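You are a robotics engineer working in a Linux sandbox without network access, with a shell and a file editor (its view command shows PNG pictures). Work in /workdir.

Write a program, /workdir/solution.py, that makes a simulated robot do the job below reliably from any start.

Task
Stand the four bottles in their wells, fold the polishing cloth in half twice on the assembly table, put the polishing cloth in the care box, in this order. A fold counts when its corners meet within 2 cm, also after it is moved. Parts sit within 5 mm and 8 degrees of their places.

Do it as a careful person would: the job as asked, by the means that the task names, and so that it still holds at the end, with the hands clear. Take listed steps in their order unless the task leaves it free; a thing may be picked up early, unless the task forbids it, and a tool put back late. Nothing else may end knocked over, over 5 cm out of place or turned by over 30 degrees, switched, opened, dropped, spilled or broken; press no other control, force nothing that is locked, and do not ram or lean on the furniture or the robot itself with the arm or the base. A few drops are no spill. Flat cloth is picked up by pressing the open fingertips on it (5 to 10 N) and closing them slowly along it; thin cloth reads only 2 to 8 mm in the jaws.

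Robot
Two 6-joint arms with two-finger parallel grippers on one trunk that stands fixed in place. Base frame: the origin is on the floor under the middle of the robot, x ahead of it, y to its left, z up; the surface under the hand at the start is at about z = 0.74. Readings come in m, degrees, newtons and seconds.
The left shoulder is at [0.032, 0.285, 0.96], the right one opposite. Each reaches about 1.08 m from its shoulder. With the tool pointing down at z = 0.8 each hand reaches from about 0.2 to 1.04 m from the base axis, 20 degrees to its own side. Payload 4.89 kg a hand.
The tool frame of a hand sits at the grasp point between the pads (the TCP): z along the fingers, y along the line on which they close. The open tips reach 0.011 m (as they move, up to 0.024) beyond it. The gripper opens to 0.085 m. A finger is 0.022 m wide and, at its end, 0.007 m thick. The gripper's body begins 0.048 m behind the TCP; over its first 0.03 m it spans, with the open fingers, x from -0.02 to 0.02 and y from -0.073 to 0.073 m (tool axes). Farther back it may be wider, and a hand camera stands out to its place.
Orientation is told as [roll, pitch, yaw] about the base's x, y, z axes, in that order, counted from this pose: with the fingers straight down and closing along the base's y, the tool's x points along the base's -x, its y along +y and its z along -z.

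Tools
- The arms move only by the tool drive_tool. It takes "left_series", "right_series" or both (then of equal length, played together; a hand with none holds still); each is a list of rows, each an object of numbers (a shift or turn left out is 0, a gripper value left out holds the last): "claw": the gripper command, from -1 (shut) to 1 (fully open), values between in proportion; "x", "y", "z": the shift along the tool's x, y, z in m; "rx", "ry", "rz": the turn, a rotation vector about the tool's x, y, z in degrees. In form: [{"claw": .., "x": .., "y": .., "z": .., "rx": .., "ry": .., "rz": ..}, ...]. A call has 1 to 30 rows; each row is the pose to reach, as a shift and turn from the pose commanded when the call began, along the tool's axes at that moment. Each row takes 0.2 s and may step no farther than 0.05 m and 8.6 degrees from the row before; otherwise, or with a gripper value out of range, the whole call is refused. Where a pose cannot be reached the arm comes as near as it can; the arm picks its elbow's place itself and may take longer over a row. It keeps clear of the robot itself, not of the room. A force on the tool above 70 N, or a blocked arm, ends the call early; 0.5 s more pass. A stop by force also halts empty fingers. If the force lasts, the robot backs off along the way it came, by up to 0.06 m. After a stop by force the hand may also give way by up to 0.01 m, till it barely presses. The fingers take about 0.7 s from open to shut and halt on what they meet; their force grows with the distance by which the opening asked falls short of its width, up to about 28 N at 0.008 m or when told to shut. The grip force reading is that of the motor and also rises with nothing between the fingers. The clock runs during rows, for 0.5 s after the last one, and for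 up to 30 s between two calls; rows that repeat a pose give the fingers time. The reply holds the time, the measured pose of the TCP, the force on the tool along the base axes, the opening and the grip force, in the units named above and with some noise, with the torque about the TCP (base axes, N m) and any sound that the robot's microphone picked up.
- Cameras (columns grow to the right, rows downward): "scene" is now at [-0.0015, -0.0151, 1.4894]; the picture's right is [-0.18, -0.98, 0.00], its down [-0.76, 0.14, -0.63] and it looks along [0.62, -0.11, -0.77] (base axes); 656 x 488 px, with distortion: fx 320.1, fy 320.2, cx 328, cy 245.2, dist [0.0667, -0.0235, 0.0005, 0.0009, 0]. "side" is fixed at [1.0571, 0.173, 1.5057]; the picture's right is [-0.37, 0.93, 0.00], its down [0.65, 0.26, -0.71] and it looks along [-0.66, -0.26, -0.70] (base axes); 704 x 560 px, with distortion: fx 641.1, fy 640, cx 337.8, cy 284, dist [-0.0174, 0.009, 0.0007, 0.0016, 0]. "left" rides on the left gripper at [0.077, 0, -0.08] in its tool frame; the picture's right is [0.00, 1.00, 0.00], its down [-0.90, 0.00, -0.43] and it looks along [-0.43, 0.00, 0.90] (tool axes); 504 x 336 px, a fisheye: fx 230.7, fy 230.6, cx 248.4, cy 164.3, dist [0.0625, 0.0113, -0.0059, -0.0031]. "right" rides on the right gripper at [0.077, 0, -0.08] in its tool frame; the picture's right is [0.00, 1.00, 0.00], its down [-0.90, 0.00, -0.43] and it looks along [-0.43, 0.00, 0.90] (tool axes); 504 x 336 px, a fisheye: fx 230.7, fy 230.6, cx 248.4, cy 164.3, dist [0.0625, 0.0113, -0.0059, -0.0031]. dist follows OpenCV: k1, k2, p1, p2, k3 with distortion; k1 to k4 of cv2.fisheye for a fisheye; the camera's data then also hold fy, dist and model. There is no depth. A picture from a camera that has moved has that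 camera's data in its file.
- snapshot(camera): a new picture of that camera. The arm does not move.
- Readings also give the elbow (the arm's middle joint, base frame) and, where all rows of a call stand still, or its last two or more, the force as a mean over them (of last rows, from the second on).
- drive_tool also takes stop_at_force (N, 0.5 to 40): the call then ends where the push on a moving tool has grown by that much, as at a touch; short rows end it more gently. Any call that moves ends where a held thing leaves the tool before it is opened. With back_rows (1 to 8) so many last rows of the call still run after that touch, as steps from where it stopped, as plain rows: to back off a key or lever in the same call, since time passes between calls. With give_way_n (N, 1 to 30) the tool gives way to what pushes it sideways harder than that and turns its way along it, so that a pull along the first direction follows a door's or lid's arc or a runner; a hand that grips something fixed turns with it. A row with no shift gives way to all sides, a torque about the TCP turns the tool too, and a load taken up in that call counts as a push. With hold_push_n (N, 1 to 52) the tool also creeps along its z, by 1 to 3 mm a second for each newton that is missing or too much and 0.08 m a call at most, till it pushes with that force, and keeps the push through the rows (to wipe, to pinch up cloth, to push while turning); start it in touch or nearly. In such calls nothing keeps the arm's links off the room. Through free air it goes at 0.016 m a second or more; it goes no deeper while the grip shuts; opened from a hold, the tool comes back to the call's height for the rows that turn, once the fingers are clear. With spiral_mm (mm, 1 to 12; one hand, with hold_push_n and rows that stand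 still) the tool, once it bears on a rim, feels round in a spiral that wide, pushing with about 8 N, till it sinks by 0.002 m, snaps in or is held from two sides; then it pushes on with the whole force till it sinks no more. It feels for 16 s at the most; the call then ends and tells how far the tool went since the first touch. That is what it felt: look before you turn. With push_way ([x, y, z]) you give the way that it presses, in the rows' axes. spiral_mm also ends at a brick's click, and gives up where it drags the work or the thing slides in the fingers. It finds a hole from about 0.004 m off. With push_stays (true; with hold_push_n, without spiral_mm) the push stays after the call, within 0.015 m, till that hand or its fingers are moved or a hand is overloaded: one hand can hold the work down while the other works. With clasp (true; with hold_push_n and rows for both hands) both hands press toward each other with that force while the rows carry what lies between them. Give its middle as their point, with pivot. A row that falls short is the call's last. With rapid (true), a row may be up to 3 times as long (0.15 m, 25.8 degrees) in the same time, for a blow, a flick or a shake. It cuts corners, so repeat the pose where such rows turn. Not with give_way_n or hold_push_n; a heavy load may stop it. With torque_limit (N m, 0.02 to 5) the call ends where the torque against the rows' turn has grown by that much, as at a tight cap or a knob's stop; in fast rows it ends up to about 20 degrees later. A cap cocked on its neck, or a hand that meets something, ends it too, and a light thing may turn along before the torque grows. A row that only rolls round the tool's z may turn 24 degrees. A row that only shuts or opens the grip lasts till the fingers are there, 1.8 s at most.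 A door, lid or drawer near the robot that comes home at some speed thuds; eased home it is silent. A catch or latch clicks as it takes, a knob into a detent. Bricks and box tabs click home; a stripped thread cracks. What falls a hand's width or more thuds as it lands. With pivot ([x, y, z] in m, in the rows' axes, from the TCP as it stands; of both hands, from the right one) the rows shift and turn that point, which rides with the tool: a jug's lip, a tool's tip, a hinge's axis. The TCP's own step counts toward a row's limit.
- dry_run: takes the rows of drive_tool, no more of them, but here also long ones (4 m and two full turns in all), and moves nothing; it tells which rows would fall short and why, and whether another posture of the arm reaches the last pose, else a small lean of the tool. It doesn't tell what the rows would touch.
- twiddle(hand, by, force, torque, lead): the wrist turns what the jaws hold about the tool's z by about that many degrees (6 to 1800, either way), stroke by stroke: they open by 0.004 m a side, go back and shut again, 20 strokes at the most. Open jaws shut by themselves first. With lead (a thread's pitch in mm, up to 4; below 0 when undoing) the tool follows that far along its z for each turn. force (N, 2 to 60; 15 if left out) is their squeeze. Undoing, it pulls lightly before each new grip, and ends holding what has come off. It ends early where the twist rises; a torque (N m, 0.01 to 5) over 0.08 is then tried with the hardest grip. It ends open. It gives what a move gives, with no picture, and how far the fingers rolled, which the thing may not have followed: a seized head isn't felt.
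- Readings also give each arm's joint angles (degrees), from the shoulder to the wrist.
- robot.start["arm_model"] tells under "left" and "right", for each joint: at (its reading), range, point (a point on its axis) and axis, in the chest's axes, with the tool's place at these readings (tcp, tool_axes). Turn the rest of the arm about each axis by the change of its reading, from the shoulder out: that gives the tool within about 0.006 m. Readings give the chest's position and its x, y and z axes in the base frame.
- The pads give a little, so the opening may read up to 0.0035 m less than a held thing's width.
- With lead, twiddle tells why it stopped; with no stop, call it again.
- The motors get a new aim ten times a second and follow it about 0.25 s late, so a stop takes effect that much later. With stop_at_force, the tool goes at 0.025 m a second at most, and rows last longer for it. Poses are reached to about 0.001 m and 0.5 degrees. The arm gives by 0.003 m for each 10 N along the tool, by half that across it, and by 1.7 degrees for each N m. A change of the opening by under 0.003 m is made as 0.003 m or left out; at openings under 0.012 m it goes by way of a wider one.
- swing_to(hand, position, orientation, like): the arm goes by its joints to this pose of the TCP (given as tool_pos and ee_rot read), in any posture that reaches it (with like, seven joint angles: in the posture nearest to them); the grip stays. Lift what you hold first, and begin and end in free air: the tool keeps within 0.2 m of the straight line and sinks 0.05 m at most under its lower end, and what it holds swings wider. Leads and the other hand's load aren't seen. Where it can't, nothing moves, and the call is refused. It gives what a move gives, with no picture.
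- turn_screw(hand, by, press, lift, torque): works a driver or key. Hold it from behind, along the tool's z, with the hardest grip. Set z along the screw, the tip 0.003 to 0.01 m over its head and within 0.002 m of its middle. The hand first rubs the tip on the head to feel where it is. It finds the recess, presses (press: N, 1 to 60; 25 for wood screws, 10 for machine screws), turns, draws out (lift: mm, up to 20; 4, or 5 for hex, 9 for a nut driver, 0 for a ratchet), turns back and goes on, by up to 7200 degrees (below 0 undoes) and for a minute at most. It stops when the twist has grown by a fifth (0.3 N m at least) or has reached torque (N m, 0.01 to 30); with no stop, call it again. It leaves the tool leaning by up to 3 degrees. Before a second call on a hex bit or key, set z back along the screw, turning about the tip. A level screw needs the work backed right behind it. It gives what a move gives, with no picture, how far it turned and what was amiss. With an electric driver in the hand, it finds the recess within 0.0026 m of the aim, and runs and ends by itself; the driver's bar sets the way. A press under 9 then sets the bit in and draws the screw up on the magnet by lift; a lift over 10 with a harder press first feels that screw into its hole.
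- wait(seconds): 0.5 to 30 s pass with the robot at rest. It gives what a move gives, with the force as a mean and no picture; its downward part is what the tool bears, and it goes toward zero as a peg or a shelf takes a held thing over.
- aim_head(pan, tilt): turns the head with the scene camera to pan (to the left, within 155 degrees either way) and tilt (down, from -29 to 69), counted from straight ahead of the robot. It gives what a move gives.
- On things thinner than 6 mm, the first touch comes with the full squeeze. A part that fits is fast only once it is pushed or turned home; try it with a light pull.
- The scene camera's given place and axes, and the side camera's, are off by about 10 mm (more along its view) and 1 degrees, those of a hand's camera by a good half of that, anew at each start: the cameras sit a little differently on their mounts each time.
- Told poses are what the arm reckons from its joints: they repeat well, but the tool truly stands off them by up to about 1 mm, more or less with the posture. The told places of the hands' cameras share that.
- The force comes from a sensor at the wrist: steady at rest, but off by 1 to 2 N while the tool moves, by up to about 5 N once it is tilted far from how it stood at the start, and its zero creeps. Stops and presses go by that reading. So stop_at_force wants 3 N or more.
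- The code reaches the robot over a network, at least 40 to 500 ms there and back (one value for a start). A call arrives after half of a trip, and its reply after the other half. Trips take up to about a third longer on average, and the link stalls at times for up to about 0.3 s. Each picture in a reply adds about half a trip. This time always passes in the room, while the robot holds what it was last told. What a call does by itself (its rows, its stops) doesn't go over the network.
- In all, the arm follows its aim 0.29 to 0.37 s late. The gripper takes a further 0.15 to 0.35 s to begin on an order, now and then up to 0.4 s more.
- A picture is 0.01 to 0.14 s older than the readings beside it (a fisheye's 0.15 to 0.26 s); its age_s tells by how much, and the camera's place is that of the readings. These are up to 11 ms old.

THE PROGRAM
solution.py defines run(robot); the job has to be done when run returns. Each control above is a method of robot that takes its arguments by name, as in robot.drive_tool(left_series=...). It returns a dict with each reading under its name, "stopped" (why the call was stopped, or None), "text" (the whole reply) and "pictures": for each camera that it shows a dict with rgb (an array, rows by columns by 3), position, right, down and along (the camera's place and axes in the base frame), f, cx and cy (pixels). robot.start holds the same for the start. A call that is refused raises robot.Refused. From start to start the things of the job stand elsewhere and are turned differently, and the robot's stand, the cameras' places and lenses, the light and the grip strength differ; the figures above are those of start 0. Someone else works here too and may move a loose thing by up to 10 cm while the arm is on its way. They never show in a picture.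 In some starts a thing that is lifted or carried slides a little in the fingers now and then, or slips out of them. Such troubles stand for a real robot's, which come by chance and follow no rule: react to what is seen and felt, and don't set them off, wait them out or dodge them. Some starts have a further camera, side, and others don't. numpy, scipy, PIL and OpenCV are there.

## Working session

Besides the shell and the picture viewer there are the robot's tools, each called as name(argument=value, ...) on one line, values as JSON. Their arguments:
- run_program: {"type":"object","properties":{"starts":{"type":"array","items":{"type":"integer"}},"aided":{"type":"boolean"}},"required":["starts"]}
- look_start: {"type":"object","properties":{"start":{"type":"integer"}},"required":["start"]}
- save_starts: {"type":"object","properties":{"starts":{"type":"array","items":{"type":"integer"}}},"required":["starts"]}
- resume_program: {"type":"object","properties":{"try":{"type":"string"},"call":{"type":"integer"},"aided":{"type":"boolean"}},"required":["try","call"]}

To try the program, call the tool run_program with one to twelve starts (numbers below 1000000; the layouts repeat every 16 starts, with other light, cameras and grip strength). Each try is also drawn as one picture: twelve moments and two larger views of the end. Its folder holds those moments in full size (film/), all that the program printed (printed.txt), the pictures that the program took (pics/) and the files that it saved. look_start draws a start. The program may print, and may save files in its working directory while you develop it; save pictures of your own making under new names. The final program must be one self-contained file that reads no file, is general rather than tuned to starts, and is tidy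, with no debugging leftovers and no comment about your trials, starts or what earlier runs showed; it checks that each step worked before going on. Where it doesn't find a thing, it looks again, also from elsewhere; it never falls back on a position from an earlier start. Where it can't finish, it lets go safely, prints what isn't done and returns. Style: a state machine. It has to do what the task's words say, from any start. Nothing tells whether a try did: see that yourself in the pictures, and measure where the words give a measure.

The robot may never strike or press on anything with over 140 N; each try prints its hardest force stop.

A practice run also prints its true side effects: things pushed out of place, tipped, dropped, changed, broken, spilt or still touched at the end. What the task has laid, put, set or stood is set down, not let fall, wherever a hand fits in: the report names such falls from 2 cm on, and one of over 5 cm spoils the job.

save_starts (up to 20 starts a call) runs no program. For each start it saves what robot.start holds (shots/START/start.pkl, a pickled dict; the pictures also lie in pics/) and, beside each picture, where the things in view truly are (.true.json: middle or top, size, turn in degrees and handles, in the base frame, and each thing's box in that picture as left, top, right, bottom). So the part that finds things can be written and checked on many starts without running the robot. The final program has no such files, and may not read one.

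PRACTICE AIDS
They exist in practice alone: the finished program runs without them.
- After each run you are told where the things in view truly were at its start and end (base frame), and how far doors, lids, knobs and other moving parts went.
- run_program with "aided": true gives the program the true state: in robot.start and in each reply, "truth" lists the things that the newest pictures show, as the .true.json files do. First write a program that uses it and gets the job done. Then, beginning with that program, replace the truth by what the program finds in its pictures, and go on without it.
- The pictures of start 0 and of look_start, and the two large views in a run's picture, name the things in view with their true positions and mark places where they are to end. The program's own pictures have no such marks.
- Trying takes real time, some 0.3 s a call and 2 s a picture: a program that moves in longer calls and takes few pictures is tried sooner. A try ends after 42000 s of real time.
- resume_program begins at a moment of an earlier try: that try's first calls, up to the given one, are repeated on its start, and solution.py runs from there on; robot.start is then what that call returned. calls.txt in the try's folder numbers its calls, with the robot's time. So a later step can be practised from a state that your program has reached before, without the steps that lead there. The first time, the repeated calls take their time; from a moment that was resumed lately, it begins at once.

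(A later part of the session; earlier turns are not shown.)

```bash
cd /workdir; cat src/10_geometry.py src/20_gripper.py src/30_shot.py src/55_cloth.py
```

```text
import collections
import functools
import math

import cv2
import numpy as np
from scipy import ndimage
from scipy.optimize import least_squares
from scipy.spatial.transform import Rotation

TABLE = 0.74
UP = np.array([0.0, 0.0, 1.0])
TOOL_DOWN = np.diag([-1.0, 1.0, -1.0])
OPEN = 0.085


# ---------------------------------------------------------------- geometry

def unit(v):
    v = np.asarray(v, float)
    return v / max(np.linalg.norm(v), 1e-12)


def at(xy, z):
    return np.array([xy[0], xy[1], z], float)


def heading(degrees):
    return np.array([math.cos(math.radians(degrees)), math.sin(math.radians(degrees)), 0.0])


def bearing(v):
    return math.degrees(math.atan2(v[1], v[0]))


def wrap(degrees):
    return (degrees + 180.0) % 360.0 - 180.0


def turn(axis, degrees):
    return Rotation.from_rotvec(unit(axis) * math.radians(degrees)).as_matrix()


def turn_onto(a, b):
    """The least turn that takes the direction a to the direction b."""
    return turn(np.cross(a, b) + 1e-12, angle(a, b))


def angle(a, b):
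    return math.degrees(math.acos(np.clip(unit(a) @ unit(b), -1.0, 1.0)))


def angle_between_frames(a, b):
    return math.degrees(Rotation.from_matrix(a.T @ b).magnitude())


def rpy(roll=0.0, pitch=0.0, yaw=0.0):
    return Rotation.from_euler("xyz", [roll, pitch, yaw], degrees=True).as_matrix() @ TOOL_DOWN


def to_rpy(frame):
    return Rotation.from_matrix(frame @ TOOL_DOWN).as_euler("xyz", degrees=True)


def frame_about(z):
    """Right-handed axes, as columns, whose third one is z."""
    z = unit(z)
    x = unit(np.cross([0.0, 1.0, 0.0] if abs(z[1]) < 0.8 else [1.0, 0.0, 0.0], z))
    return np.column_stack([x, np.cross(z, x), z])


def tip_reach(width):
    """How far the fingertips reach beyond the TCP at this opening."""
    return math.sqrt(0.057 ** 2 - (width / 2 - 0.006) ** 2) - 0.033


def sample(image, uv, outside=0.0):
    uv = np.asarray(uv, np.float32)
    flat = uv.reshape(-1, 2)
    rows = -(-len(flat) // 1024)
    grid = np.zeros((rows * 1024, 2), np.float32)
    grid[:len(flat)] = flat
    out = cv2.remap(image, grid.reshape(rows, 1024, 2), None, cv2.INTER_LINEAR,
                    borderValue=(outside,) * 4)
    return out.reshape((rows * 1024,) + image.shape[2:])[:len(flat)].reshape(uv.shape[:-1] + image.shape[2:])


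class Lens:
    """A placed camera: where points fall in its picture, and the rays of its pixels."""

    def __init__(self, picture, fix=None):
        u, _, vt = np.linalg.svd(np.column_stack([picture["right"], picture["down"], picture["along"]]))
        self.told_axes, self.told_place = u @ vt, np.array(picture["position"], float)
        self.focal = np.array([picture["f"], picture.get("fy", picture["f"])])
        self.centre = np.array([picture["cx"], picture["cy"]])
        self.dist = np.array(picture.get("dist", np.zeros(5)), float)
        self.fisheye = picture.get("model") == "fisheye"
        self.size = picture["rgb"].shape[1::-1]
        self.correct(np.zeros(6) if fix is None else fix)

    def correct(self, fix):
        """Apply a mount error: a shift (m) and a turn (rad) in the camera's own axes."""
        self.place = self.told_place + self.told_axes @ fix[:3]
        self.axes = self.told_axes @ Rotation.from_rotvec(fix[3:]).as_matrix()

    def _bend(self, theta):
        k, t2 = self.dist, theta * theta
        return theta * (1 + t2 * (k[0] + t2 * (k[1] + t2 * (k[2] + t2 * k[3]))))

    def project(self, points):
        c = (np.asarray(points, float) - self.place) @ self.axes
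        off = np.maximum(np.hypot(c[..., 0], c[..., 1]), 1e-9)
        theta = np.arctan2(off, c[..., 2])
        limit = 1.35 if self.fisheye else 1.05
        if self.fisheye:
            radius = self._bend(np.minimum(theta, limit))
        else:
            r, k = np.tan(np.minimum(theta, limit)), self.dist
            radius = r * (1 + r * r * (k[0] + r * r * (k[1] + r * r * k[4])))
        radius = np.where(theta > limit, radius + 10 * (theta - limit) + 1, radius)
        return c[..., :2] * (radius / off)[..., None] * self.focal + self.centre

    def rays(self, uv):
        xy = (np.asarray(uv, float) - self.centre) / self.focal
        radius = np.maximum(np.hypot(xy[..., 0], xy[..., 1]), 1e-9)
        grid = np.linspace(0, 1.35 if self.fisheye else 1.05, 400)
        if self.fisheye:
            table = self._bend(grid)
        else:
            r, k = np.tan(grid), self.dist
            table = np.maximum.accumulate(r * (1 + r * r * (k[0] + r * r * (k[1] + r * r * k[4]))))
        theta = np.interp(radius, table, grid)
        c = np.concatenate([xy * (np.sin(theta) / radius)[..., None], np.cos(theta)[..., None]], -1)
        return c @ self.axes.T

    def on_level(self, uv, z):
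        d = self.rays(uv)
        return self.place + d * ((z - self.place[2]) / np.minimum(d[..., 2], -0.02))[..., None]


class Grid:
    """A level map: rows run along the base's x, columns along its y."""

    def __init__(self, centre, half, cell):
        half = np.broadcast_to(half, 2)
        self.origin, self.cell = np.asarray(centre[:2], float) - half, cell
        self.shape = tuple(int(round(2 * h / cell)) + 1 for h in half)

    def points(self, z):
        i, j = np.indices(self.shape)
        return np.stack([self.origin[0] + i * self.cell, self.origin[1] + j * self.cell, np.full(self.shape, z)], -1)

    def xy(self, uv):
        return self.origin + np.asarray(uv, float)[..., ::-1] * self.cell

    def uv(self, xy):
        return ((np.asarray(xy, float)[..., :2] - self.origin) / self.cell)[..., ::-1]
# ---------------------------------------------------------------- the gripper and its camera

# Edges of one half of the open gripper's outline as its own camera sees it (tool frame, mm).
OUTLINE = np.array([
    [[10.6, 48.0, 9.3], [10.6, 43.5, 9.0]], [[9.0, 42.35, 10.7], [-9.0, 42.4, 10.4]],
    [[-10.3, 42.6, 7.0], [-10.25, 42.6, -22.0]], [[12.9, 70.1, -68.4], [12.7, 73.3, -43.8]],
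    [[7.85, 65.1, -32.5], [8.1, 60.0, -30.85]], [[11.15, 13.8, -48.25], [11.15, 7.8, -48.25]],
    [[11.1, 6.2, -48.65], [11.0, 0.8, -50.05]]]) / 1000
CAMERA_AT = np.array([0.0768, 0.0, -0.0806])
CAMERA_AXES = np.array([[0.0, -0.9025, -0.4307], [1.0, 0.0, 0.0], [0.0, -0.4307, 0.9025]])
MIRROR = np.array([1.0, -1.0, 1.0])


def in_tool_frame(picture):
    """The same picture, with its camera placed in the tool's own frame."""
    return dict(picture, position=CAMERA_AT, right=CAMERA_AXES[:, 0], down=CAMERA_AXES[:, 1],
                along=CAMERA_AXES[:, 2])


def calibrate_mount(picture):
    """The mount error of a hand camera, from the outline of its open fingers; None if that isn't seen."""
    lens = Lens(in_tool_frame(picture))
    red = picture["rgb"][..., 0].astype(np.float32)
    share = np.linspace(0, 1, 10)[None, :, None]
    half = (OUTLINE[:, :1] * (1 - share) + OUTLINE[:, 1:] * share).reshape(-1, 3)
    along = np.repeat(OUTLINE[:, 1] - OUTLINE[:, 0], 10, axis=0)
    points, along = np.vstack([half, half * MIRROR]), np.vstack([along, -along * MIRROR])

    def outward():
        uv = lens.project(points)
        t = lens.project(points + 0.01 * along) - uv
        return uv, t[:, ::-1] * [-1, 1] / np.linalg.norm(t, axis=1)[:, None]

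    uv, normal = outward()
    steps = np.arange(-0.018, 0.0181, 0.001)
    shifts = np.stack(np.meshgrid(steps, steps, steps[::2]), -1).reshape(-1, 3)
    moved = lens.project(points[None] - (shifts @ lens.axes.T)[:, None])
    soft = cv2.GaussianBlur(red, (0, 0), 1.5)
    contrast = sample(soft, moved + 3 * normal, np.nan) - sample(soft, moved - 3 * normal, np.nan)
    fix = np.r_[shifts[np.nan_to_num(np.clip(contrast, -40, 60)).sum(1).argmax()], 0, 0, 0]
    spread = np.array([0.009] * 3 + [0.018] * 3)
    for span in (5, 3, 2):
        lens.correct(fix)
        uv, normal = outward()
        offset, strength = find_edges(red, uv, normal, span)
        good = strength > 2
        edge = uv + offset[:, None] * normal

        def misfit(x):
            lens.correct(x)
            return np.r_[((lens.project(points) - edge) * normal).sum(1)[good], x / spread]

        fit = least_squares(misfit, fix, loss="soft_l1", f_scale=0.4, x_scale=0.001)
        fix = fit.x
    return fix if good.sum() > 55 and np.median(np.abs(fit.fun)) < 0.35 else None


def find_edges(image, uv, normal, span):
    """Where, within span pixels along each normal, the image rises most steeply, and how steeply."""
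    offsets = np.arange(-span - 1, span + 1.01, 0.25)
    profile = sample(image, uv[:, None] + offsets[None, :, None] * normal[:, None], np.nan)
    slope = ndimage.gaussian_filter1d(profile, 3, order=1, mode="nearest")
    whole = np.isfinite(slope).all(1)
    slope = np.nan_to_num(slope)
    best, rows = slope.argmax(1), np.arange(len(uv))
    inner = np.clip(best, 2, len(offsets) - 3)
    a, b, c = slope[rows, inner - 1], slope[rows, inner], slope[rows, inner + 1]
    fine = np.clip(0.5 * (a - c) / np.minimum(a - 2 * b + c, -1e-9), -1, 1)
    return offsets[inner] + 0.25 * fine, np.where(whole & (best == inner), b, 0.0)


def block(x, y, z, step=1.0):
    """Points on the faces of a box that spans the ranges x, y and z."""
    lines = [np.linspace(a, b, max(2, int(math.ceil(abs(b - a) / step)) + 1)) for a, b in (x, y, z)]
    grid = np.stack(np.meshgrid(*lines, indexing="ij"), -1)
    face = np.ones(grid.shape[:3], bool)
    face[1:-1, 1:-1, 1:-1] = False
    return grid[face]


def drum(radius, z, step=1.0, count=16):
    """Points on a cylinder about the z axis."""
    ring = radius * np.array([heading(a) for a in np.arange(count) * 360 / count])
    levels = np.linspace(z[0], z[1], max(2, int(math.ceil(abs(z[1] - z[0]) / step)) + 1))
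    return np.vstack([ring + level * UP for level in levels])


def finger_parts(width, step=1.0):
    """The convex parts of both fingers at this opening, as points in the tool frame."""
    h, e = width / 2, tip_reach(width)
    knuckle = block((-0.0195, 0.0195), (h + 0.001, h + 0.013), (e - 0.052, e - 0.039), step)
    outer = block((-0.0135, 0.0135), (h + 0.019, h + 0.032), (e - 0.057, e - 0.043), step)
    hinge = block((-0.0195, 0.0195), (0.007, 0.019), (-0.09, -0.08), step)
    elbow = block((-0.0135, 0.0135), (0.055, 0.069), (-0.098, -0.086), step)
    pad = block((-0.011, 0.011), (h, h + 0.0072), (e - 0.0375, e), step)
    back = np.vstack([block((-0.007, 0.007), (h, h + 0.011), (e - 0.012, e - 0.007), step),
                      block((-0.008, 0.008), (h, h + 0.016), (e - 0.045, e - 0.036), step)])
    parts = [pad, back, np.vstack([knuckle, outer])]
    for a, b in ((knuckle, hinge), (outer, elbow)):
        parts.append(np.vstack([a, b, (a + b.mean(0) - a.mean(0)) * 0.5 + a * 0.5]))
    return parts + [part * MIRROR for part in parts]


def palm_parts(step=1.0):
    return [block((-0.013, 0.013), (-0.015, 0.015), (-0.06, -0.048), step),
            block((-0.02, 0.02), (-0.03, 0.03), (-0.08, -0.056), step),
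            block((-0.032, 0.032), (-0.032, 0.032), (-0.1, -0.078), step)]


def gripper_mask(picture, fix, width):
    """The pixels of a hand camera's picture that its own gripper may cover."""
    lens = Lens(in_tool_frame(picture), fix)
    mask = np.zeros(picture["rgb"].shape[:2], np.uint8)
    for part in finger_parts(width) + palm_parts():
        uv = np.clip(lens.project(part), -500, 1500)
        cv2.fillConvexPoly(mask, cv2.convexHull(np.round(uv).astype(np.int32)), 1)
    return cv2.dilate(mask, np.ones((5, 5), np.uint8)) > 0
# ---------------------------------------------------------------- pictures and colours

def ramp(value, low, high):
    return np.clip((value - low) / (high - low), 0.0, 1.0)


def chroma(rgb):
    """Red and blue against green, as logarithms, and the brightness."""
    soft = cv2.GaussianBlur(rgb.astype(np.float32), (0, 0), 0.7) + 4
    return np.log(soft[..., 0] / soft[..., 1]), np.log(soft[..., 2] / soft[..., 1]), soft[..., 1]


def wood_tint(picture):
    """The commonest colour of the bright middle of a picture that looks down on the table."""
    red, blue, light = chroma(picture["rgb"])
    rows, cols = light.shape
    middle = (slice(rows // 5, rows), slice(cols // 8, -cols // 8))
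    bright = light[middle] > np.percentile(light[middle], 55)
    values = np.stack([red[middle][bright], blue[middle][bright]], -1)
    tint = np.median(values, 0)
    for _ in range(5):
        tint = values[np.linalg.norm(values - tint, axis=1) < 0.06].mean(0)
    return tint


class Shot:
    """A hand camera's picture, sorted by colour; colours count from that of the table's wood."""

    def __init__(self, picture, fix, tint, width):
        self.lens = Lens(picture, fix)
        self.rgb = picture["rgb"].astype(np.float32)
        red, blue, light = chroma(picture["rgb"])
        self.red, self.blue = red - np.float32(tint[0]), blue - np.float32(tint[1])
        rows, cols = np.indices(light.shape)
        off_axis = np.hypot(cols - self.lens.centre[0], rows - self.lens.centre[1]) / self.lens.focal[0]
        self.known = (~gripper_mask(picture, fix, width) & (off_axis < 1.12)).astype(np.float32)
        woody = (np.hypot(self.red - 0.03, self.blue + 0.02) < 0.1) & (self.known > 0)
        self.light = light / np.float32(np.percentile(light[woody], 88) if woody.sum() > 2000 else 160.0)
        self._maps = {}

    def colour(self, name):
        """How much each pixel looks like the named material, from 0 to 1."""
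        if name not in self._maps:
            r, b, light = self.red, self.blue, self.light
            neutral = ramp(b, 0.07, 0.19) * ramp(r, -0.5, -0.36) * ramp(r + b, 0.3, 0.2)
            self._maps[name] = {
                "white": lambda: neutral * ramp(light, 0.38, 0.56),
                "grey": lambda: neutral * ramp(light, 0.28, 0.44) * ramp(light, 1.45, 1.25),
                "black": lambda: ramp(b, 0.04, 0.16) * ramp(r, -0.5, -0.36) * ramp(r + b, 0.42, 0.28)
                * ramp(light, 0.62, 0.42),
                "teal": lambda: ramp(r, -0.26, -0.46) * ramp(b, 0.04, 0.16),
                "orange": lambda: ramp(r - b, 0.25, 0.45) * ramp(r, 0.04, 0.12),
                "green": lambda: ramp(r, -0.14, -0.38) * ramp(b, 0.12, 0.02),
                "slate": lambda: ramp(b, 0.12, 0.26) * ramp(r, -0.46, -0.34) * ramp(r, 0.0, -0.08)
                * ramp(light, 0.8, 0.6),
                "card": lambda: ramp(r - b, 0.06, 0.13) * ramp(r - b, 0.42, 0.3),
                "brown": lambda: ramp(np.abs(r - b - 0.06), 0.26, 0.2) * ramp(np.abs(r + b - 0.03), 0.17, 0.12),
                "wood": lambda: ramp(np.abs(r - b), 0.16, 0.11) * ramp(b, 0.12, 0.07)
                * ramp(np.abs(cv2.GaussianBlur(r + b, (0, 0), 2) + 0.02), 0.085, 0.055),
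            }[name]().astype(np.float32)
        return self._maps[name]


def level_map(shots, name, grid, z, bottles=()):
    """The named colour on a level plane, averaged over the shots, and where any of them sees that plane."""
    points, value, seen = grid.points(z), 0.0, 0.0
    for shot in shots:
        known = shot.known * ~silhouette_mask(shot.lens, bottles)
        layers = sample(np.dstack([shot.colour(name) * known, known]), shot.lens.project(points))
        value, seen = value + layers[..., 0], seen + layers[..., 1]
    return (value / np.maximum(seen, 1e-3)).astype(np.float32), seen > 0.5
# ---------------------------------------------------------------- seeing the cloth

CLOTH = 0.32


class Tip:
    """A pointed place of the cloth's outline, the way it points, and how much it looks like a corner."""

    def __init__(self, point, out, sharpness):
        self.point, self.out, self.sharpness = point, out, sharpness


class Outline:
    """The cloth's outline on a level plane: a ring of points, anticlockwise, one for each millimetre."""

    def __init__(self, shots, z, centre, half, bottles=()):
        grid = Grid(centre, half, 0.001 if half < 0.2 else 0.0015)
        points = grid.points(z)
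        green = np.full(grid.shape, np.inf, np.float32)
        for shot in shots:
            known = shot.known * ~silhouette_mask(shot.lens, bottles)
            layers = sample(np.dstack([shot.colour("green"), known]), shot.lens.project(points))
            green = np.where(layers[..., 1] > 0.9, np.minimum(green, layers[..., 0]), green)
        seen = np.isfinite(green)
        mask = cv2.morphologyEx((seen & (green > 0.5)).astype(np.uint8), cv2.MORPH_OPEN, np.ones((2, 2), np.uint8))
        mask = ndimage.binary_fill_holes(largest_part(mask > 0))
        self.area = mask.sum() * grid.cell ** 2
        if self.area < 0.002:
            raise Trouble("the cloth is not seen")
        ring = grid.xy(max(cv2.findContours(mask.astype(np.uint8), cv2.RETR_EXTERNAL, cv2.CHAIN_APPROX_NONE)[0],
                           key=len)[:, 0])
        ring = ndimage.gaussian_filter1d(ring, 1.0, axis=0, mode="wrap")
        ring = ring if cv2.contourArea(ring.astype(np.float32), oriented=True) > 0 else ring[::-1]
        ring = np.vstack([ring, ring[:1]])
        run = np.r_[0, np.cumsum(np.linalg.norm(np.diff(ring, axis=0), axis=1))]
        marks = np.arange(0, run[-1], 0.001)
        self.ring = np.column_stack([np.interp(marks, run, ring[:, 0]), np.interp(marks, run, ring[:, 1]), 0 * marks])
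        clear = ndimage.binary_erosion(seen, iterations=3).astype(np.float32)
        self.seen = sample(clear, grid.uv(self.ring)) > 0.9
        self.middle = at(grid.xy(np.argwhere(mask).mean(0)[::-1]), 0.0)

    def _stretch(self, index, first, last):
        return np.arange(index + first, index + last + 1) % len(self.ring)

    def tips(self):
        """The pointed places, the most corner-like first."""
        ring, sharpness, out = self.ring, 0.0, 0.0
        for reach in (10, 30):
            a, b = ring - np.roll(ring, reach, 0), np.roll(ring, -reach, 0) - ring
            bend = np.degrees(np.arctan2(np.cross(a, b)[:, 2], (a * b).sum(1)))
            sharpness, out = sharpness + np.minimum(bend, 100 + 0.1 * bend) / 180, a - b
        seen = ndimage.minimum_filter1d(self.seen, 25, mode="wrap")
        peaks = np.flatnonzero((sharpness == ndimage.maximum_filter1d(sharpness, 41, mode="wrap")) & seen)
        return [Tip(ring[i], unit(out[i]), sharpness[i]) for i in peaks[np.argsort(-sharpness[peaks])]
                if sharpness[i] > 0.5]

    def corner(self, near, out, reach):
        """The corner that points this way near a place, and by how much it is blunt; None if it isn't seen."""
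        close = np.flatnonzero(np.linalg.norm(self.ring - near, axis=1) < reach + 0.01)
        if not len(close):
            return None, np.inf
        index = close[np.argmax(self.ring[close] @ out)]
        tip = self.ring[index]
        if np.linalg.norm(tip - near) > reach or not self.seen[self._stretch(index, -15, 15)].all():
            return None, np.inf
        lines = []
        for side in (self._stretch(index, -45, -8), self._stretch(index, 8, 45)):
            points = self.ring[side[self.seen[side]], :2]
            normal = np.linalg.svd(points - points.mean(0))[2][1]
            lines.append([*normal, normal @ points.mean(0)])
        lines = np.array(lines)
        if abs(np.linalg.det(lines[:, :2])) < 0.85:
            return tip, 0.02
        meet = at(np.linalg.solve(lines[:, :2], lines[:, 2]), 0.0)
        return meet, np.linalg.norm(meet - tip)

    def edge(self, near, out):
        """Where the edge that faces this way passes by a place; None if it isn't seen there."""
        offset = self.ring - near
        close = (np.abs(offset @ np.cross(UP, out)) < 0.011) & (np.abs(offset @ out) < 0.025) & self.seen
        return near + out * np.percentile(offset[close] @ out, 70) if close.sum() > 8 else None

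    def square(self, near, a, b):
        """Where the edges that face a and b would meet, whatever steps the layers make at the corner itself."""
        edges = [self.edge(near - 0.035 * other, out) for out, other in ((a, b), (b, a))]
        if edges[0] is None or edges[1] is None:
            return None
        return near + a * ((edges[0] - near) @ a) + b * ((edges[1] - near) @ b)

    def oblong(self, ahead):
        """The corners (near right, far right, far left, near left) if the outline is an oblong; else None."""
        rect = cv2.boxPoints(cv2.minAreaRect(self.ring[:, :2].astype(np.float32)))
        sides = [unit(at(side, 0.0)) for side in rect - np.roll(rect, 1, 0)]
        ahead = max(sides, key=lambda side: side @ ahead)
        left, corners = np.cross(UP, ahead), []
        for out in (-ahead - left, ahead - left, ahead + left, left - ahead):
            corner, blunt = self.corner(at(rect[np.argmax(rect @ out[:2])], 0.0), unit(out), 0.04)
            if blunt > 0.016:
                return None
            corners.append(corner)
        corners = np.array(corners)
        filled = self.area / cv2.contourArea(corners[:, :2].astype(np.float32))
        return corners if abs(filled - 1) < 0.08 else None


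def sides_of(corners):
    """The lengths of the right, far, left and near side."""
    return np.linalg.norm(np.roll(corners, -1, 0) - corners, axis=1)
```

```bash
cd /workdir; cat src/60_motion.py src/70_plan.py
```

```text
# ---------------------------------------------------------------- the arms

class Arm:
    """The kinematics of one arm; the left one is the mirror image of the right."""

    UPPER, FORE, OFFSET, LINK, HAND = 0.425, 0.392, 0.127, 0.1, 0.242

    def __init__(self, name):
        self.name = name
        self.flip = np.ones(3) if name == "right" else MIRROR
        self.base = np.array([0.06, -0.42, 0.96]) * self.flip

    def _wrist(self, position, z):
        centre = position - self.HAND * z
        out = (centre - self.base) * self.flip
        swing = bearing(out) - math.degrees(math.asin(min(1.0, self.OFFSET / max(np.hypot(*out[:2]), 1e-6))))
        across = heading(swing + 90) * self.flip
        return centre, across, unit(np.cross(z * self.flip, across * self.flip)) * self.flip

    def roll(self, position, frame):
        """The angle of the last joint."""
        link = self._wrist(position, frame[:, 2])[2]
        return math.degrees(math.atan2(np.cross(-link, frame[:, 0]) @ frame[:, 2], -link @ frame[:, 0]))

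    def rolled(self, position, z, roll):
        """The tool frame along z in which the last joint has this angle."""
        x = turn(z, roll) @ -self._wrist(position, z)[2]
        return np.column_stack([x, np.cross(z, x), z])

    def reaches(self, position, frame, spare=0.012):
        centre, across, link = self._wrist(position, frame[:, 2])
        span = np.linalg.norm(centre - self.LINK * link - self.OFFSET * across - self.base)
        return (0.22 < span < self.UPPER + self.FORE - spare and abs(frame[:, 2] @ across) < 0.93
                and abs(self.roll(position, frame)) < 168 and link[2] < 0.9)

    def links(self, position, frame):
        """Points on the wrist and the end of the forearm."""
        centre, across, link = self._wrist(position, frame[:, 2])
        corner = centre - self.LINK * link
        return np.vstack([centre + WRIST_DRUM @ frame_about(link).T, corner + FOREARM_DRUM @ frame_about(across).T])


LEFT, RIGHT = Arm("left"), Arm("right")
WRIST_DRUM, FOREARM_DRUM = drum(0.046, (-0.15, 0.06), 0.03, 10), drum(0.05, (-0.19, 0.0), 0.03, 10)
HAND_BODY = np.vstack(palm_parts(0.012) + [
    drum(0.042, (-0.3, -0.1), 0.025, 12), block((-0.062, -0.04), (-0.02, 0.02), (-0.135, -0.088), 0.012),
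    CAMERA_AT + block((-0.02, 0.02), (-0.018, 0.018), (-0.035, 0.004), 0.012) @ CAMERA_AXES.T])


@functools.lru_cache(maxsize=None)
def finger_points(width):
    return np.vstack(finger_parts(width, 0.011))


def between(arm, start, goal, step, turn_step):
    """Poses from start to goal, in small steps that keep the last joint within its range."""
    (p0, r0), (p1, r1) = start, goal
    spin = Rotation.from_matrix(r0.T @ r1).as_rotvec()
    roll0, roll1 = arm.roll(p0, r0), arm.roll(p1, r1)
    swing = Rotation.from_matrix(turn_onto(r0[:, 2], r1[:, 2])).as_rotvec()

    def direct(s):
        return p0 + s * (p1 - p0), r0 @ Rotation.from_rotvec(s * spin).as_matrix()

    def by_roll(s):
        p = p0 + s * (p1 - p0)
        return p, arm.rolled(p, Rotation.from_rotvec(s * swing).apply(r0[:, 2]), roll0 + s * (roll1 - roll0))

    way = by_roll if math.degrees(np.linalg.norm(spin)) > 35 or abs(roll1 - roll0) > 120 else direct
    probe = [way(s) for s in np.linspace(0, 1, 9)]
    turned = 8 * max(angle_between_frames(a[1], b[1]) for a, b in zip(probe, probe[1:]))
    return way, max(1, math.ceil(np.linalg.norm(p1 - p0) / step), math.ceil(turned / turn_step))


class Trouble(Exception):
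    """A step did not go as planned."""


class Rig:
    """Moves the robot, and keeps its last readings and the poses that it was told."""

    def __init__(self, robot):
        self.robot, self.reply = robot, robot.start
        self.told = {arm: self.pose(arm) for arm in (LEFT, RIGHT)}
        self.fix, self.tint = {}, {}

    def pose(self, arm):
        return np.array(self.reply[arm.name + "_tool_pos"]), rpy(*self.reply[arm.name + "_ee_rot"])

    def force(self, arm):
        return np.array(self.reply[arm.name + "_force"])

    def moment(self, arm):
        return np.array(self.reply[arm.name + "_moment"])

    def width(self, arm):
        return self.reply[arm.name + "_gripper_width"]

    def shifted(self, arm, shift):
        return self.told[arm][0] + shift, self.told[arm][1]

    def rest(self, seconds=0.5):
        self.reply = self.robot.wait(seconds=seconds)

    def play(self, steps, **options):
        """Run, for each arm, a list of (position, frame, opening or None). Gives why it was stopped, or None."""
        for first in range(0, len(next(iter(steps.values()))), 30):
            series = {}
            for arm, poses in steps.items():
                origin, axes = self.told[arm]
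                series[arm.name + "_series"] = rows = []
                for position, frame, opening in poses[first:first + 30]:
                    values = [*(position - origin) @ axes, *Rotation.from_matrix(axes.T @ frame).as_rotvec(degrees=True)]
                    rows.append(dict(zip(("x", "y", "z", "rx", "ry", "rz"), map(float, values))))
                    if opening is not None:
                        rows[-1]["claw"] = float(np.clip(2 * opening / OPEN - 1, -1, 1))
            self.reply = self.robot.drive_tool(**series, **options)
            stopped = self.reply["stopped"]
            for arm, poses in steps.items():
                self.told[arm] = poses[first:first + 30][-1][:2]
                if not stopped and np.linalg.norm(self.pose(arm)[0] - self.told[arm][0]) > 0.012:
                    stopped = f"the {arm.name} hand fell short"
            if stopped:
                self.told.update({arm: self.pose(arm) for arm in steps})
                return stopped
        return None

    def move(self, ways, step=0.045, turn_step=8.0, pause=0, **options):
        """Lead each arm through its waypoints, (position, frame[, opening]), all arms in time with each other."""
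        here, steps = {arm: self.told[arm] for arm in ways}, {arm: [] for arm in ways}
        for goals in zip(*ways.values()):
            legs = [between(arm, here[arm], goal[:2], step, turn_step) for arm, goal in zip(ways, goals)]
            count = max(rows for _, rows in legs)
            if len(goals[0]) < 3 or goals[0][2] is None:
                count *= any(not np.allclose(a, b) for arm, goal in zip(ways, goals) for a, b in zip(here[arm], goal))
            for arm, goal, (way, _) in zip(ways, goals, legs):
                steps[arm] += [(*way((i + 1) / count), goal[2] if len(goal) > 2 else None) for i in range(count)]
                here[arm] = goal[:2]
        return self.play({arm: poses + poses[-1:] * pause for arm, poses in steps.items()}, **options)

    def go(self, ways, **options):
        """A move through free air, which nothing should stop."""
        stopped = self.move(ways, **options)
        if stopped:
            raise Trouble(stopped)

    def trim(self, arm):
        """Take out what is left between the told and the measured pose of a hand at rest in free air."""
        goal, self.told[arm] = self.told[arm], self.pose(arm)
        self.go({arm: [goal]}, pause=1)

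    def grip(self, openings, lift=0.0):
        """Set these arms' openings, even if something comes loose on the way."""
        goals = {arm: (*self.shifted(arm, lift * UP), opening) for arm, opening in openings.items()}
        for _ in range(3):
            if not self.play({arm: [goal] for arm, goal in goals.items()}):
                return
            goals = {arm: (*self.told[arm], opening) for arm, opening in openings.items()}

    def picture(self, arm):
        return self.robot.snapshot(camera=arm.name)["pictures"][arm.name]

    def shot(self, arm, picture=None):
        return Shot(picture or self.picture(arm), self.fix[arm], self.tint[arm], self.width(arm))
# ---------------------------------------------------------------- planning around things

CRUISE = 0.94


def to_tool(bottle, pose):
    return bottle.moved(pose[1].T, -pose[1].T @ pose[0])


def from_tool(held, pose):
    return held.moved(pose[1], pose[0])


def pose_for(held, frame, foot):
    """The tool pose, in this frame, that puts a held bottle's foot at that place."""
    return foot - frame @ held.foot, frame


def within_reach(arm, position, frame):
    """This pose or, if the arm doesn't reach it, the nearest one at its height that it does."""
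    out = (position - arm.base) * [1, 1, 0]
    for _ in range(30):
        if arm.reaches(position, frame, spare=0.02):
            break
        position = position + 0.02 * unit(out) * (1 if np.linalg.norm(out) < 0.4 else -1)
    return position, frame


def clearance(room, arm, pose, width, skip=None, load=None, cloth=True):
    """The least room that the hand, the wrist and a held bottle have in this pose."""
    position, frame = pose
    fingers = position + finger_points(round(width, 3)) @ frame.T
    body = np.vstack([position + HAND_BODY @ frame.T, arm.links(position, frame)])
    gaps = [room.distance(fingers, skip).min(), room.distance(body, skip).min() - 0.002,
            fingers[:, 2].min() - TABLE + 0.006, body[:, 2].min() - TABLE - 0.004]
    if cloth:
        gaps += [room.over(room.cloth, fingers).min(), room.over(room.cloth, body).min() + 0.012]
    if load is not None:
        points = from_tool(load, pose).place(np.vstack([load.kind.body[::3], load.kind.cap[::3]]))
        gaps += [room.distance(points, skip).min(), room.over(room.cloth, points).min(), points[:, 2].min() - TABLE]
    return min(gaps)


def route(room, arm, start, goal, width, load=None, gap=0.018):
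    """Waypoints (up, across, down) that keep clear of things; None if there are none.

    A bottle is carried as low as can be. An empty hand crosses above any bottle, wherever that may be put."""
    skip = None if load is None else load.kind
    low = min(start[0][2], goal[0][2])
    heights = np.arange(low, max(1.1, low + 0.01), 0.02)
    for height in heights if load is not None else sorted(heights, key=lambda z: (z < CRUISE - 0.02, abs(z - CRUISE))):
        a, b = [(at(p, max(p[2], height)), frame) for p, frame in (start, goal)]
        way, rows = between(arm, a, b, 0.025, 12.0)
        poses = [way(s) for s in np.linspace(0, 1, rows + 1)]
        if all(arm.reaches(*pose, spare=0.003) for pose in poses[1:]) and \
                all(clearance(room, arm, pose, width, skip, load) > gap for pose in poses[::-1]):
            return [pose for pose, end in ((a, start), (b, goal)) if pose[0][2] > end[0][2] + 1e-6] + [goal]
    return None


class Grasp:
    """A way to take a bottle; slant is the angle between the fingers' direction and the bottle's axis."""

    def __init__(self, bottle, pose, width, slant, merit):
        self.pose, self.width, self.slant, self.merit = pose, width, slant, merit
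        self.held = to_tool(bottle, pose)


def grasp_pose(room, bottle, frame, height):
    """The tool pose in this frame whose fingers cross the axis at that height, tips clear of what is under them."""
    position = bottle.along(height)
    tips = finger_points(round(2 * bottle.kind.radius, 3)) @ frame.T
    floor = bottle.place(bottle.kind.body)[:, 2].min()
    floor = max(TABLE, floor - 0.012) if floor < TABLE + 0.007 else floor
    short = max(0.0, floor + 0.0035 - (position[2] + tips[:, 2].min()))
    return position - frame[:, 2] * short / max(-frame[2, 2], 0.3), frame


def grasps(room, bottle):
    """The ways to take this bottle that are in reach and clear of things, the best first."""
    kind, found = bottle.kind, []
    top_hold = max(kind.height - 0.038, 0.058)
    if bottle.tilt < 45:
        sides = [unit(np.cross(bottle.axis, heading(a))) for a in range(0, 360, 15)]
        options = [(0, top_hold, 0.03), (25, top_hold, 0.0), (40, top_hold - 0.005, -0.01)]
    else:
        sides = [sign * unit(np.cross(bottle.axis, UP)) for sign in (1, -1)]
        options = [(slant, share * kind.height, worth - 0.01 * abs(share - 0.5))
                   for slant, worth in ((50, 0.03), (45, 0.029), (57, 0.028), (65, 0.024), (90, 0.0), (110, -0.01),
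                                        (130, -0.02))
                   for share in (0.3, 0.4, 0.5, 0.6, 0.69, 0.77)
                   if (slant >= 90 or share > 0.35) and share * kind.height < kind.height - 0.024]
    for slant, height, worth in options:
        if bottle.tilt < 45 and slant and any(g.merit > 0.033 for g in found):
            break
        for side in sides:
            toward = np.cross(side, bottle.axis)
            toward *= -1 if bottle.tilt >= 45 and toward[2] > 0 else 1
            z = toward * math.sin(math.radians(slant)) - bottle.axis * math.cos(math.radians(slant))
            pose = grasp_pose(room, bottle, np.column_stack([np.cross(side, z), side, z]), height)
            if not (RIGHT.reaches(*pose) and RIGHT.reaches(pose[0] + 0.07 * UP, pose[1], spare=0.004)):
                continue
            body = pose[0] + HAND_BODY @ pose[1].T
            if bottle.distance(body).min() < 0.004:
                continue
            for gap in (0.011, 0.006):
                width = min(OPEN, 2 * kind.radius + 2 * gap)
                room_left = min(clearance(room, RIGHT, (pose[0] + lift * UP, pose[1]), width, kind) for lift in (0, 0.03))
                if room_left > 0.002:
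                    merit = worth + min(room_left, gap) - 2e-5 * abs(abs(RIGHT.roll(*pose)) - 60)
                    found.append(Grasp(bottle, pose, width, slant, merit))
    return sorted(found, key=lambda g: -g.merit)


def frames_for(held, frame, axis, step):
    """Tool frames that lay the held bottle along the axis, turned about the upright in steps."""
    swung = turn_onto(frame @ held.axis, axis) @ frame
    return [turn(UP, a) @ swung for a in np.arange(0, 360, step)]


def free_spots(room, kind, near, reach):
    """Places on the table or the board with this much room around them, the nearest first."""
    points = room.grid.points(TABLE)[::5, ::5]
    inland = ndimage.distance_transform_edt(room.table & (room.cloth == 0) & (room.clutter == 0))[::5, ::5]
    board = room.board.off_board(points)
    points[..., 2] = np.where(board < 0, BOARD_TOP, TABLE)
    good = (inland * room.grid.cell > reach + 0.02) & (room.box.outside(points) > reach + 0.025)
    good &= (board > reach + 0.008) | (board < -reach - 0.008)
    span = np.linalg.norm((points - RIGHT.base)[..., :2], axis=-1)
    good &= (span > 0.4) & (span < 0.83)
    for other in room.others(kind):
        good &= other.distance(points + 0.015 * UP) > reach + 0.035
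    spots = points[good]
    return spots[np.argsort(np.linalg.norm(spots - at(near, TABLE), axis=1))]


def upright_place(room, held, pose):
    """A tool pose that stands the held bottle on a free spot; None if there is none."""
    kind, best = held.kind, (-np.inf, None)
    frames = frames_for(held, pose[1], UP, 20)
    for count, spot in enumerate(free_spots(room, kind, pose[0], kind.radius)[:150]):
        if best[1] is not None and count >= 20:
            break
        for frame in frames:
            goal = pose_for(held, frame, spot)
            cost = 0.04 * np.linalg.norm(goal[0] - pose[0]) + 1e-4 * abs(RIGHT.roll(*goal) - RIGHT.roll(*pose))
            if 0.025 - cost > best[0] and RIGHT.reaches(*goal, spare=0.03) and \
                    RIGHT.reaches(goal[0] + 0.1 * UP - 0.05 * frame[:, 2], frame):
                room_left = clearance(room, RIGHT, goal, OPEN, kind)
                if room_left > 0.008 and min(room_left, 0.025) - cost > best[0]:
                    best = min(room_left, 0.025) - cost, goal
    return best[1]


def lying_place(room, held, pose):
    """A tool pose that lays the held bottle down where it can be taken at a slant and stood up."""
    kind = held.kind
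    frames = frames_for(held, pose[1], unit(pose[1] @ held.axis * [1, 1, 0]), 30)
    frames.sort(key=lambda frame: angle_between_frames(frame, pose[1]))
    for spot in free_spots(room, kind, pose[0], kind.height / 2)[:60:2]:
        for frame in frames:
            axis = frame @ held.axis
            laid = Bottle(kind, spot + kind.radius * UP - axis * kind.height / 2, axis)
            goal = pose_for(held, frame, laid.foot)
            if RIGHT.reaches(*goal, spare=0.03) and clearance(room, RIGHT, goal, 2 * kind.radius + 0.02, kind) > 0.004:
                again = next(iter(grasps(room, laid)), None)
                if again and again.slant < 60 and again.merit > 0.033 and upright_place(room, again.held, again.pose):
                    return goal
    return None


def well_frame(room, held, pose):
    """The tool frame in which the held bottle goes into its well with the most room for the hand."""
    best, width = (0.001, None), 2 * held.kind.radius + 0.01
    for frame in frames_for(held, pose[1], UP, 10):
        goal = pose_for(held, frame, room.box.well(held.kind))
        if RIGHT.reaches(*goal) and RIGHT.reaches(goal[0] + 0.14 * UP, frame):
            merit = min(clearance(room, RIGHT, goal, width, held.kind), 0.012)
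            merit += 0.002 * abs(frame[:, 1] @ room.box.axes[:, 0]) - 5e-6 * abs(RIGHT.roll(*goal) - RIGHT.roll(*pose))
            if merit > best[0]:
                best = merit, frame
    return best[1]
```

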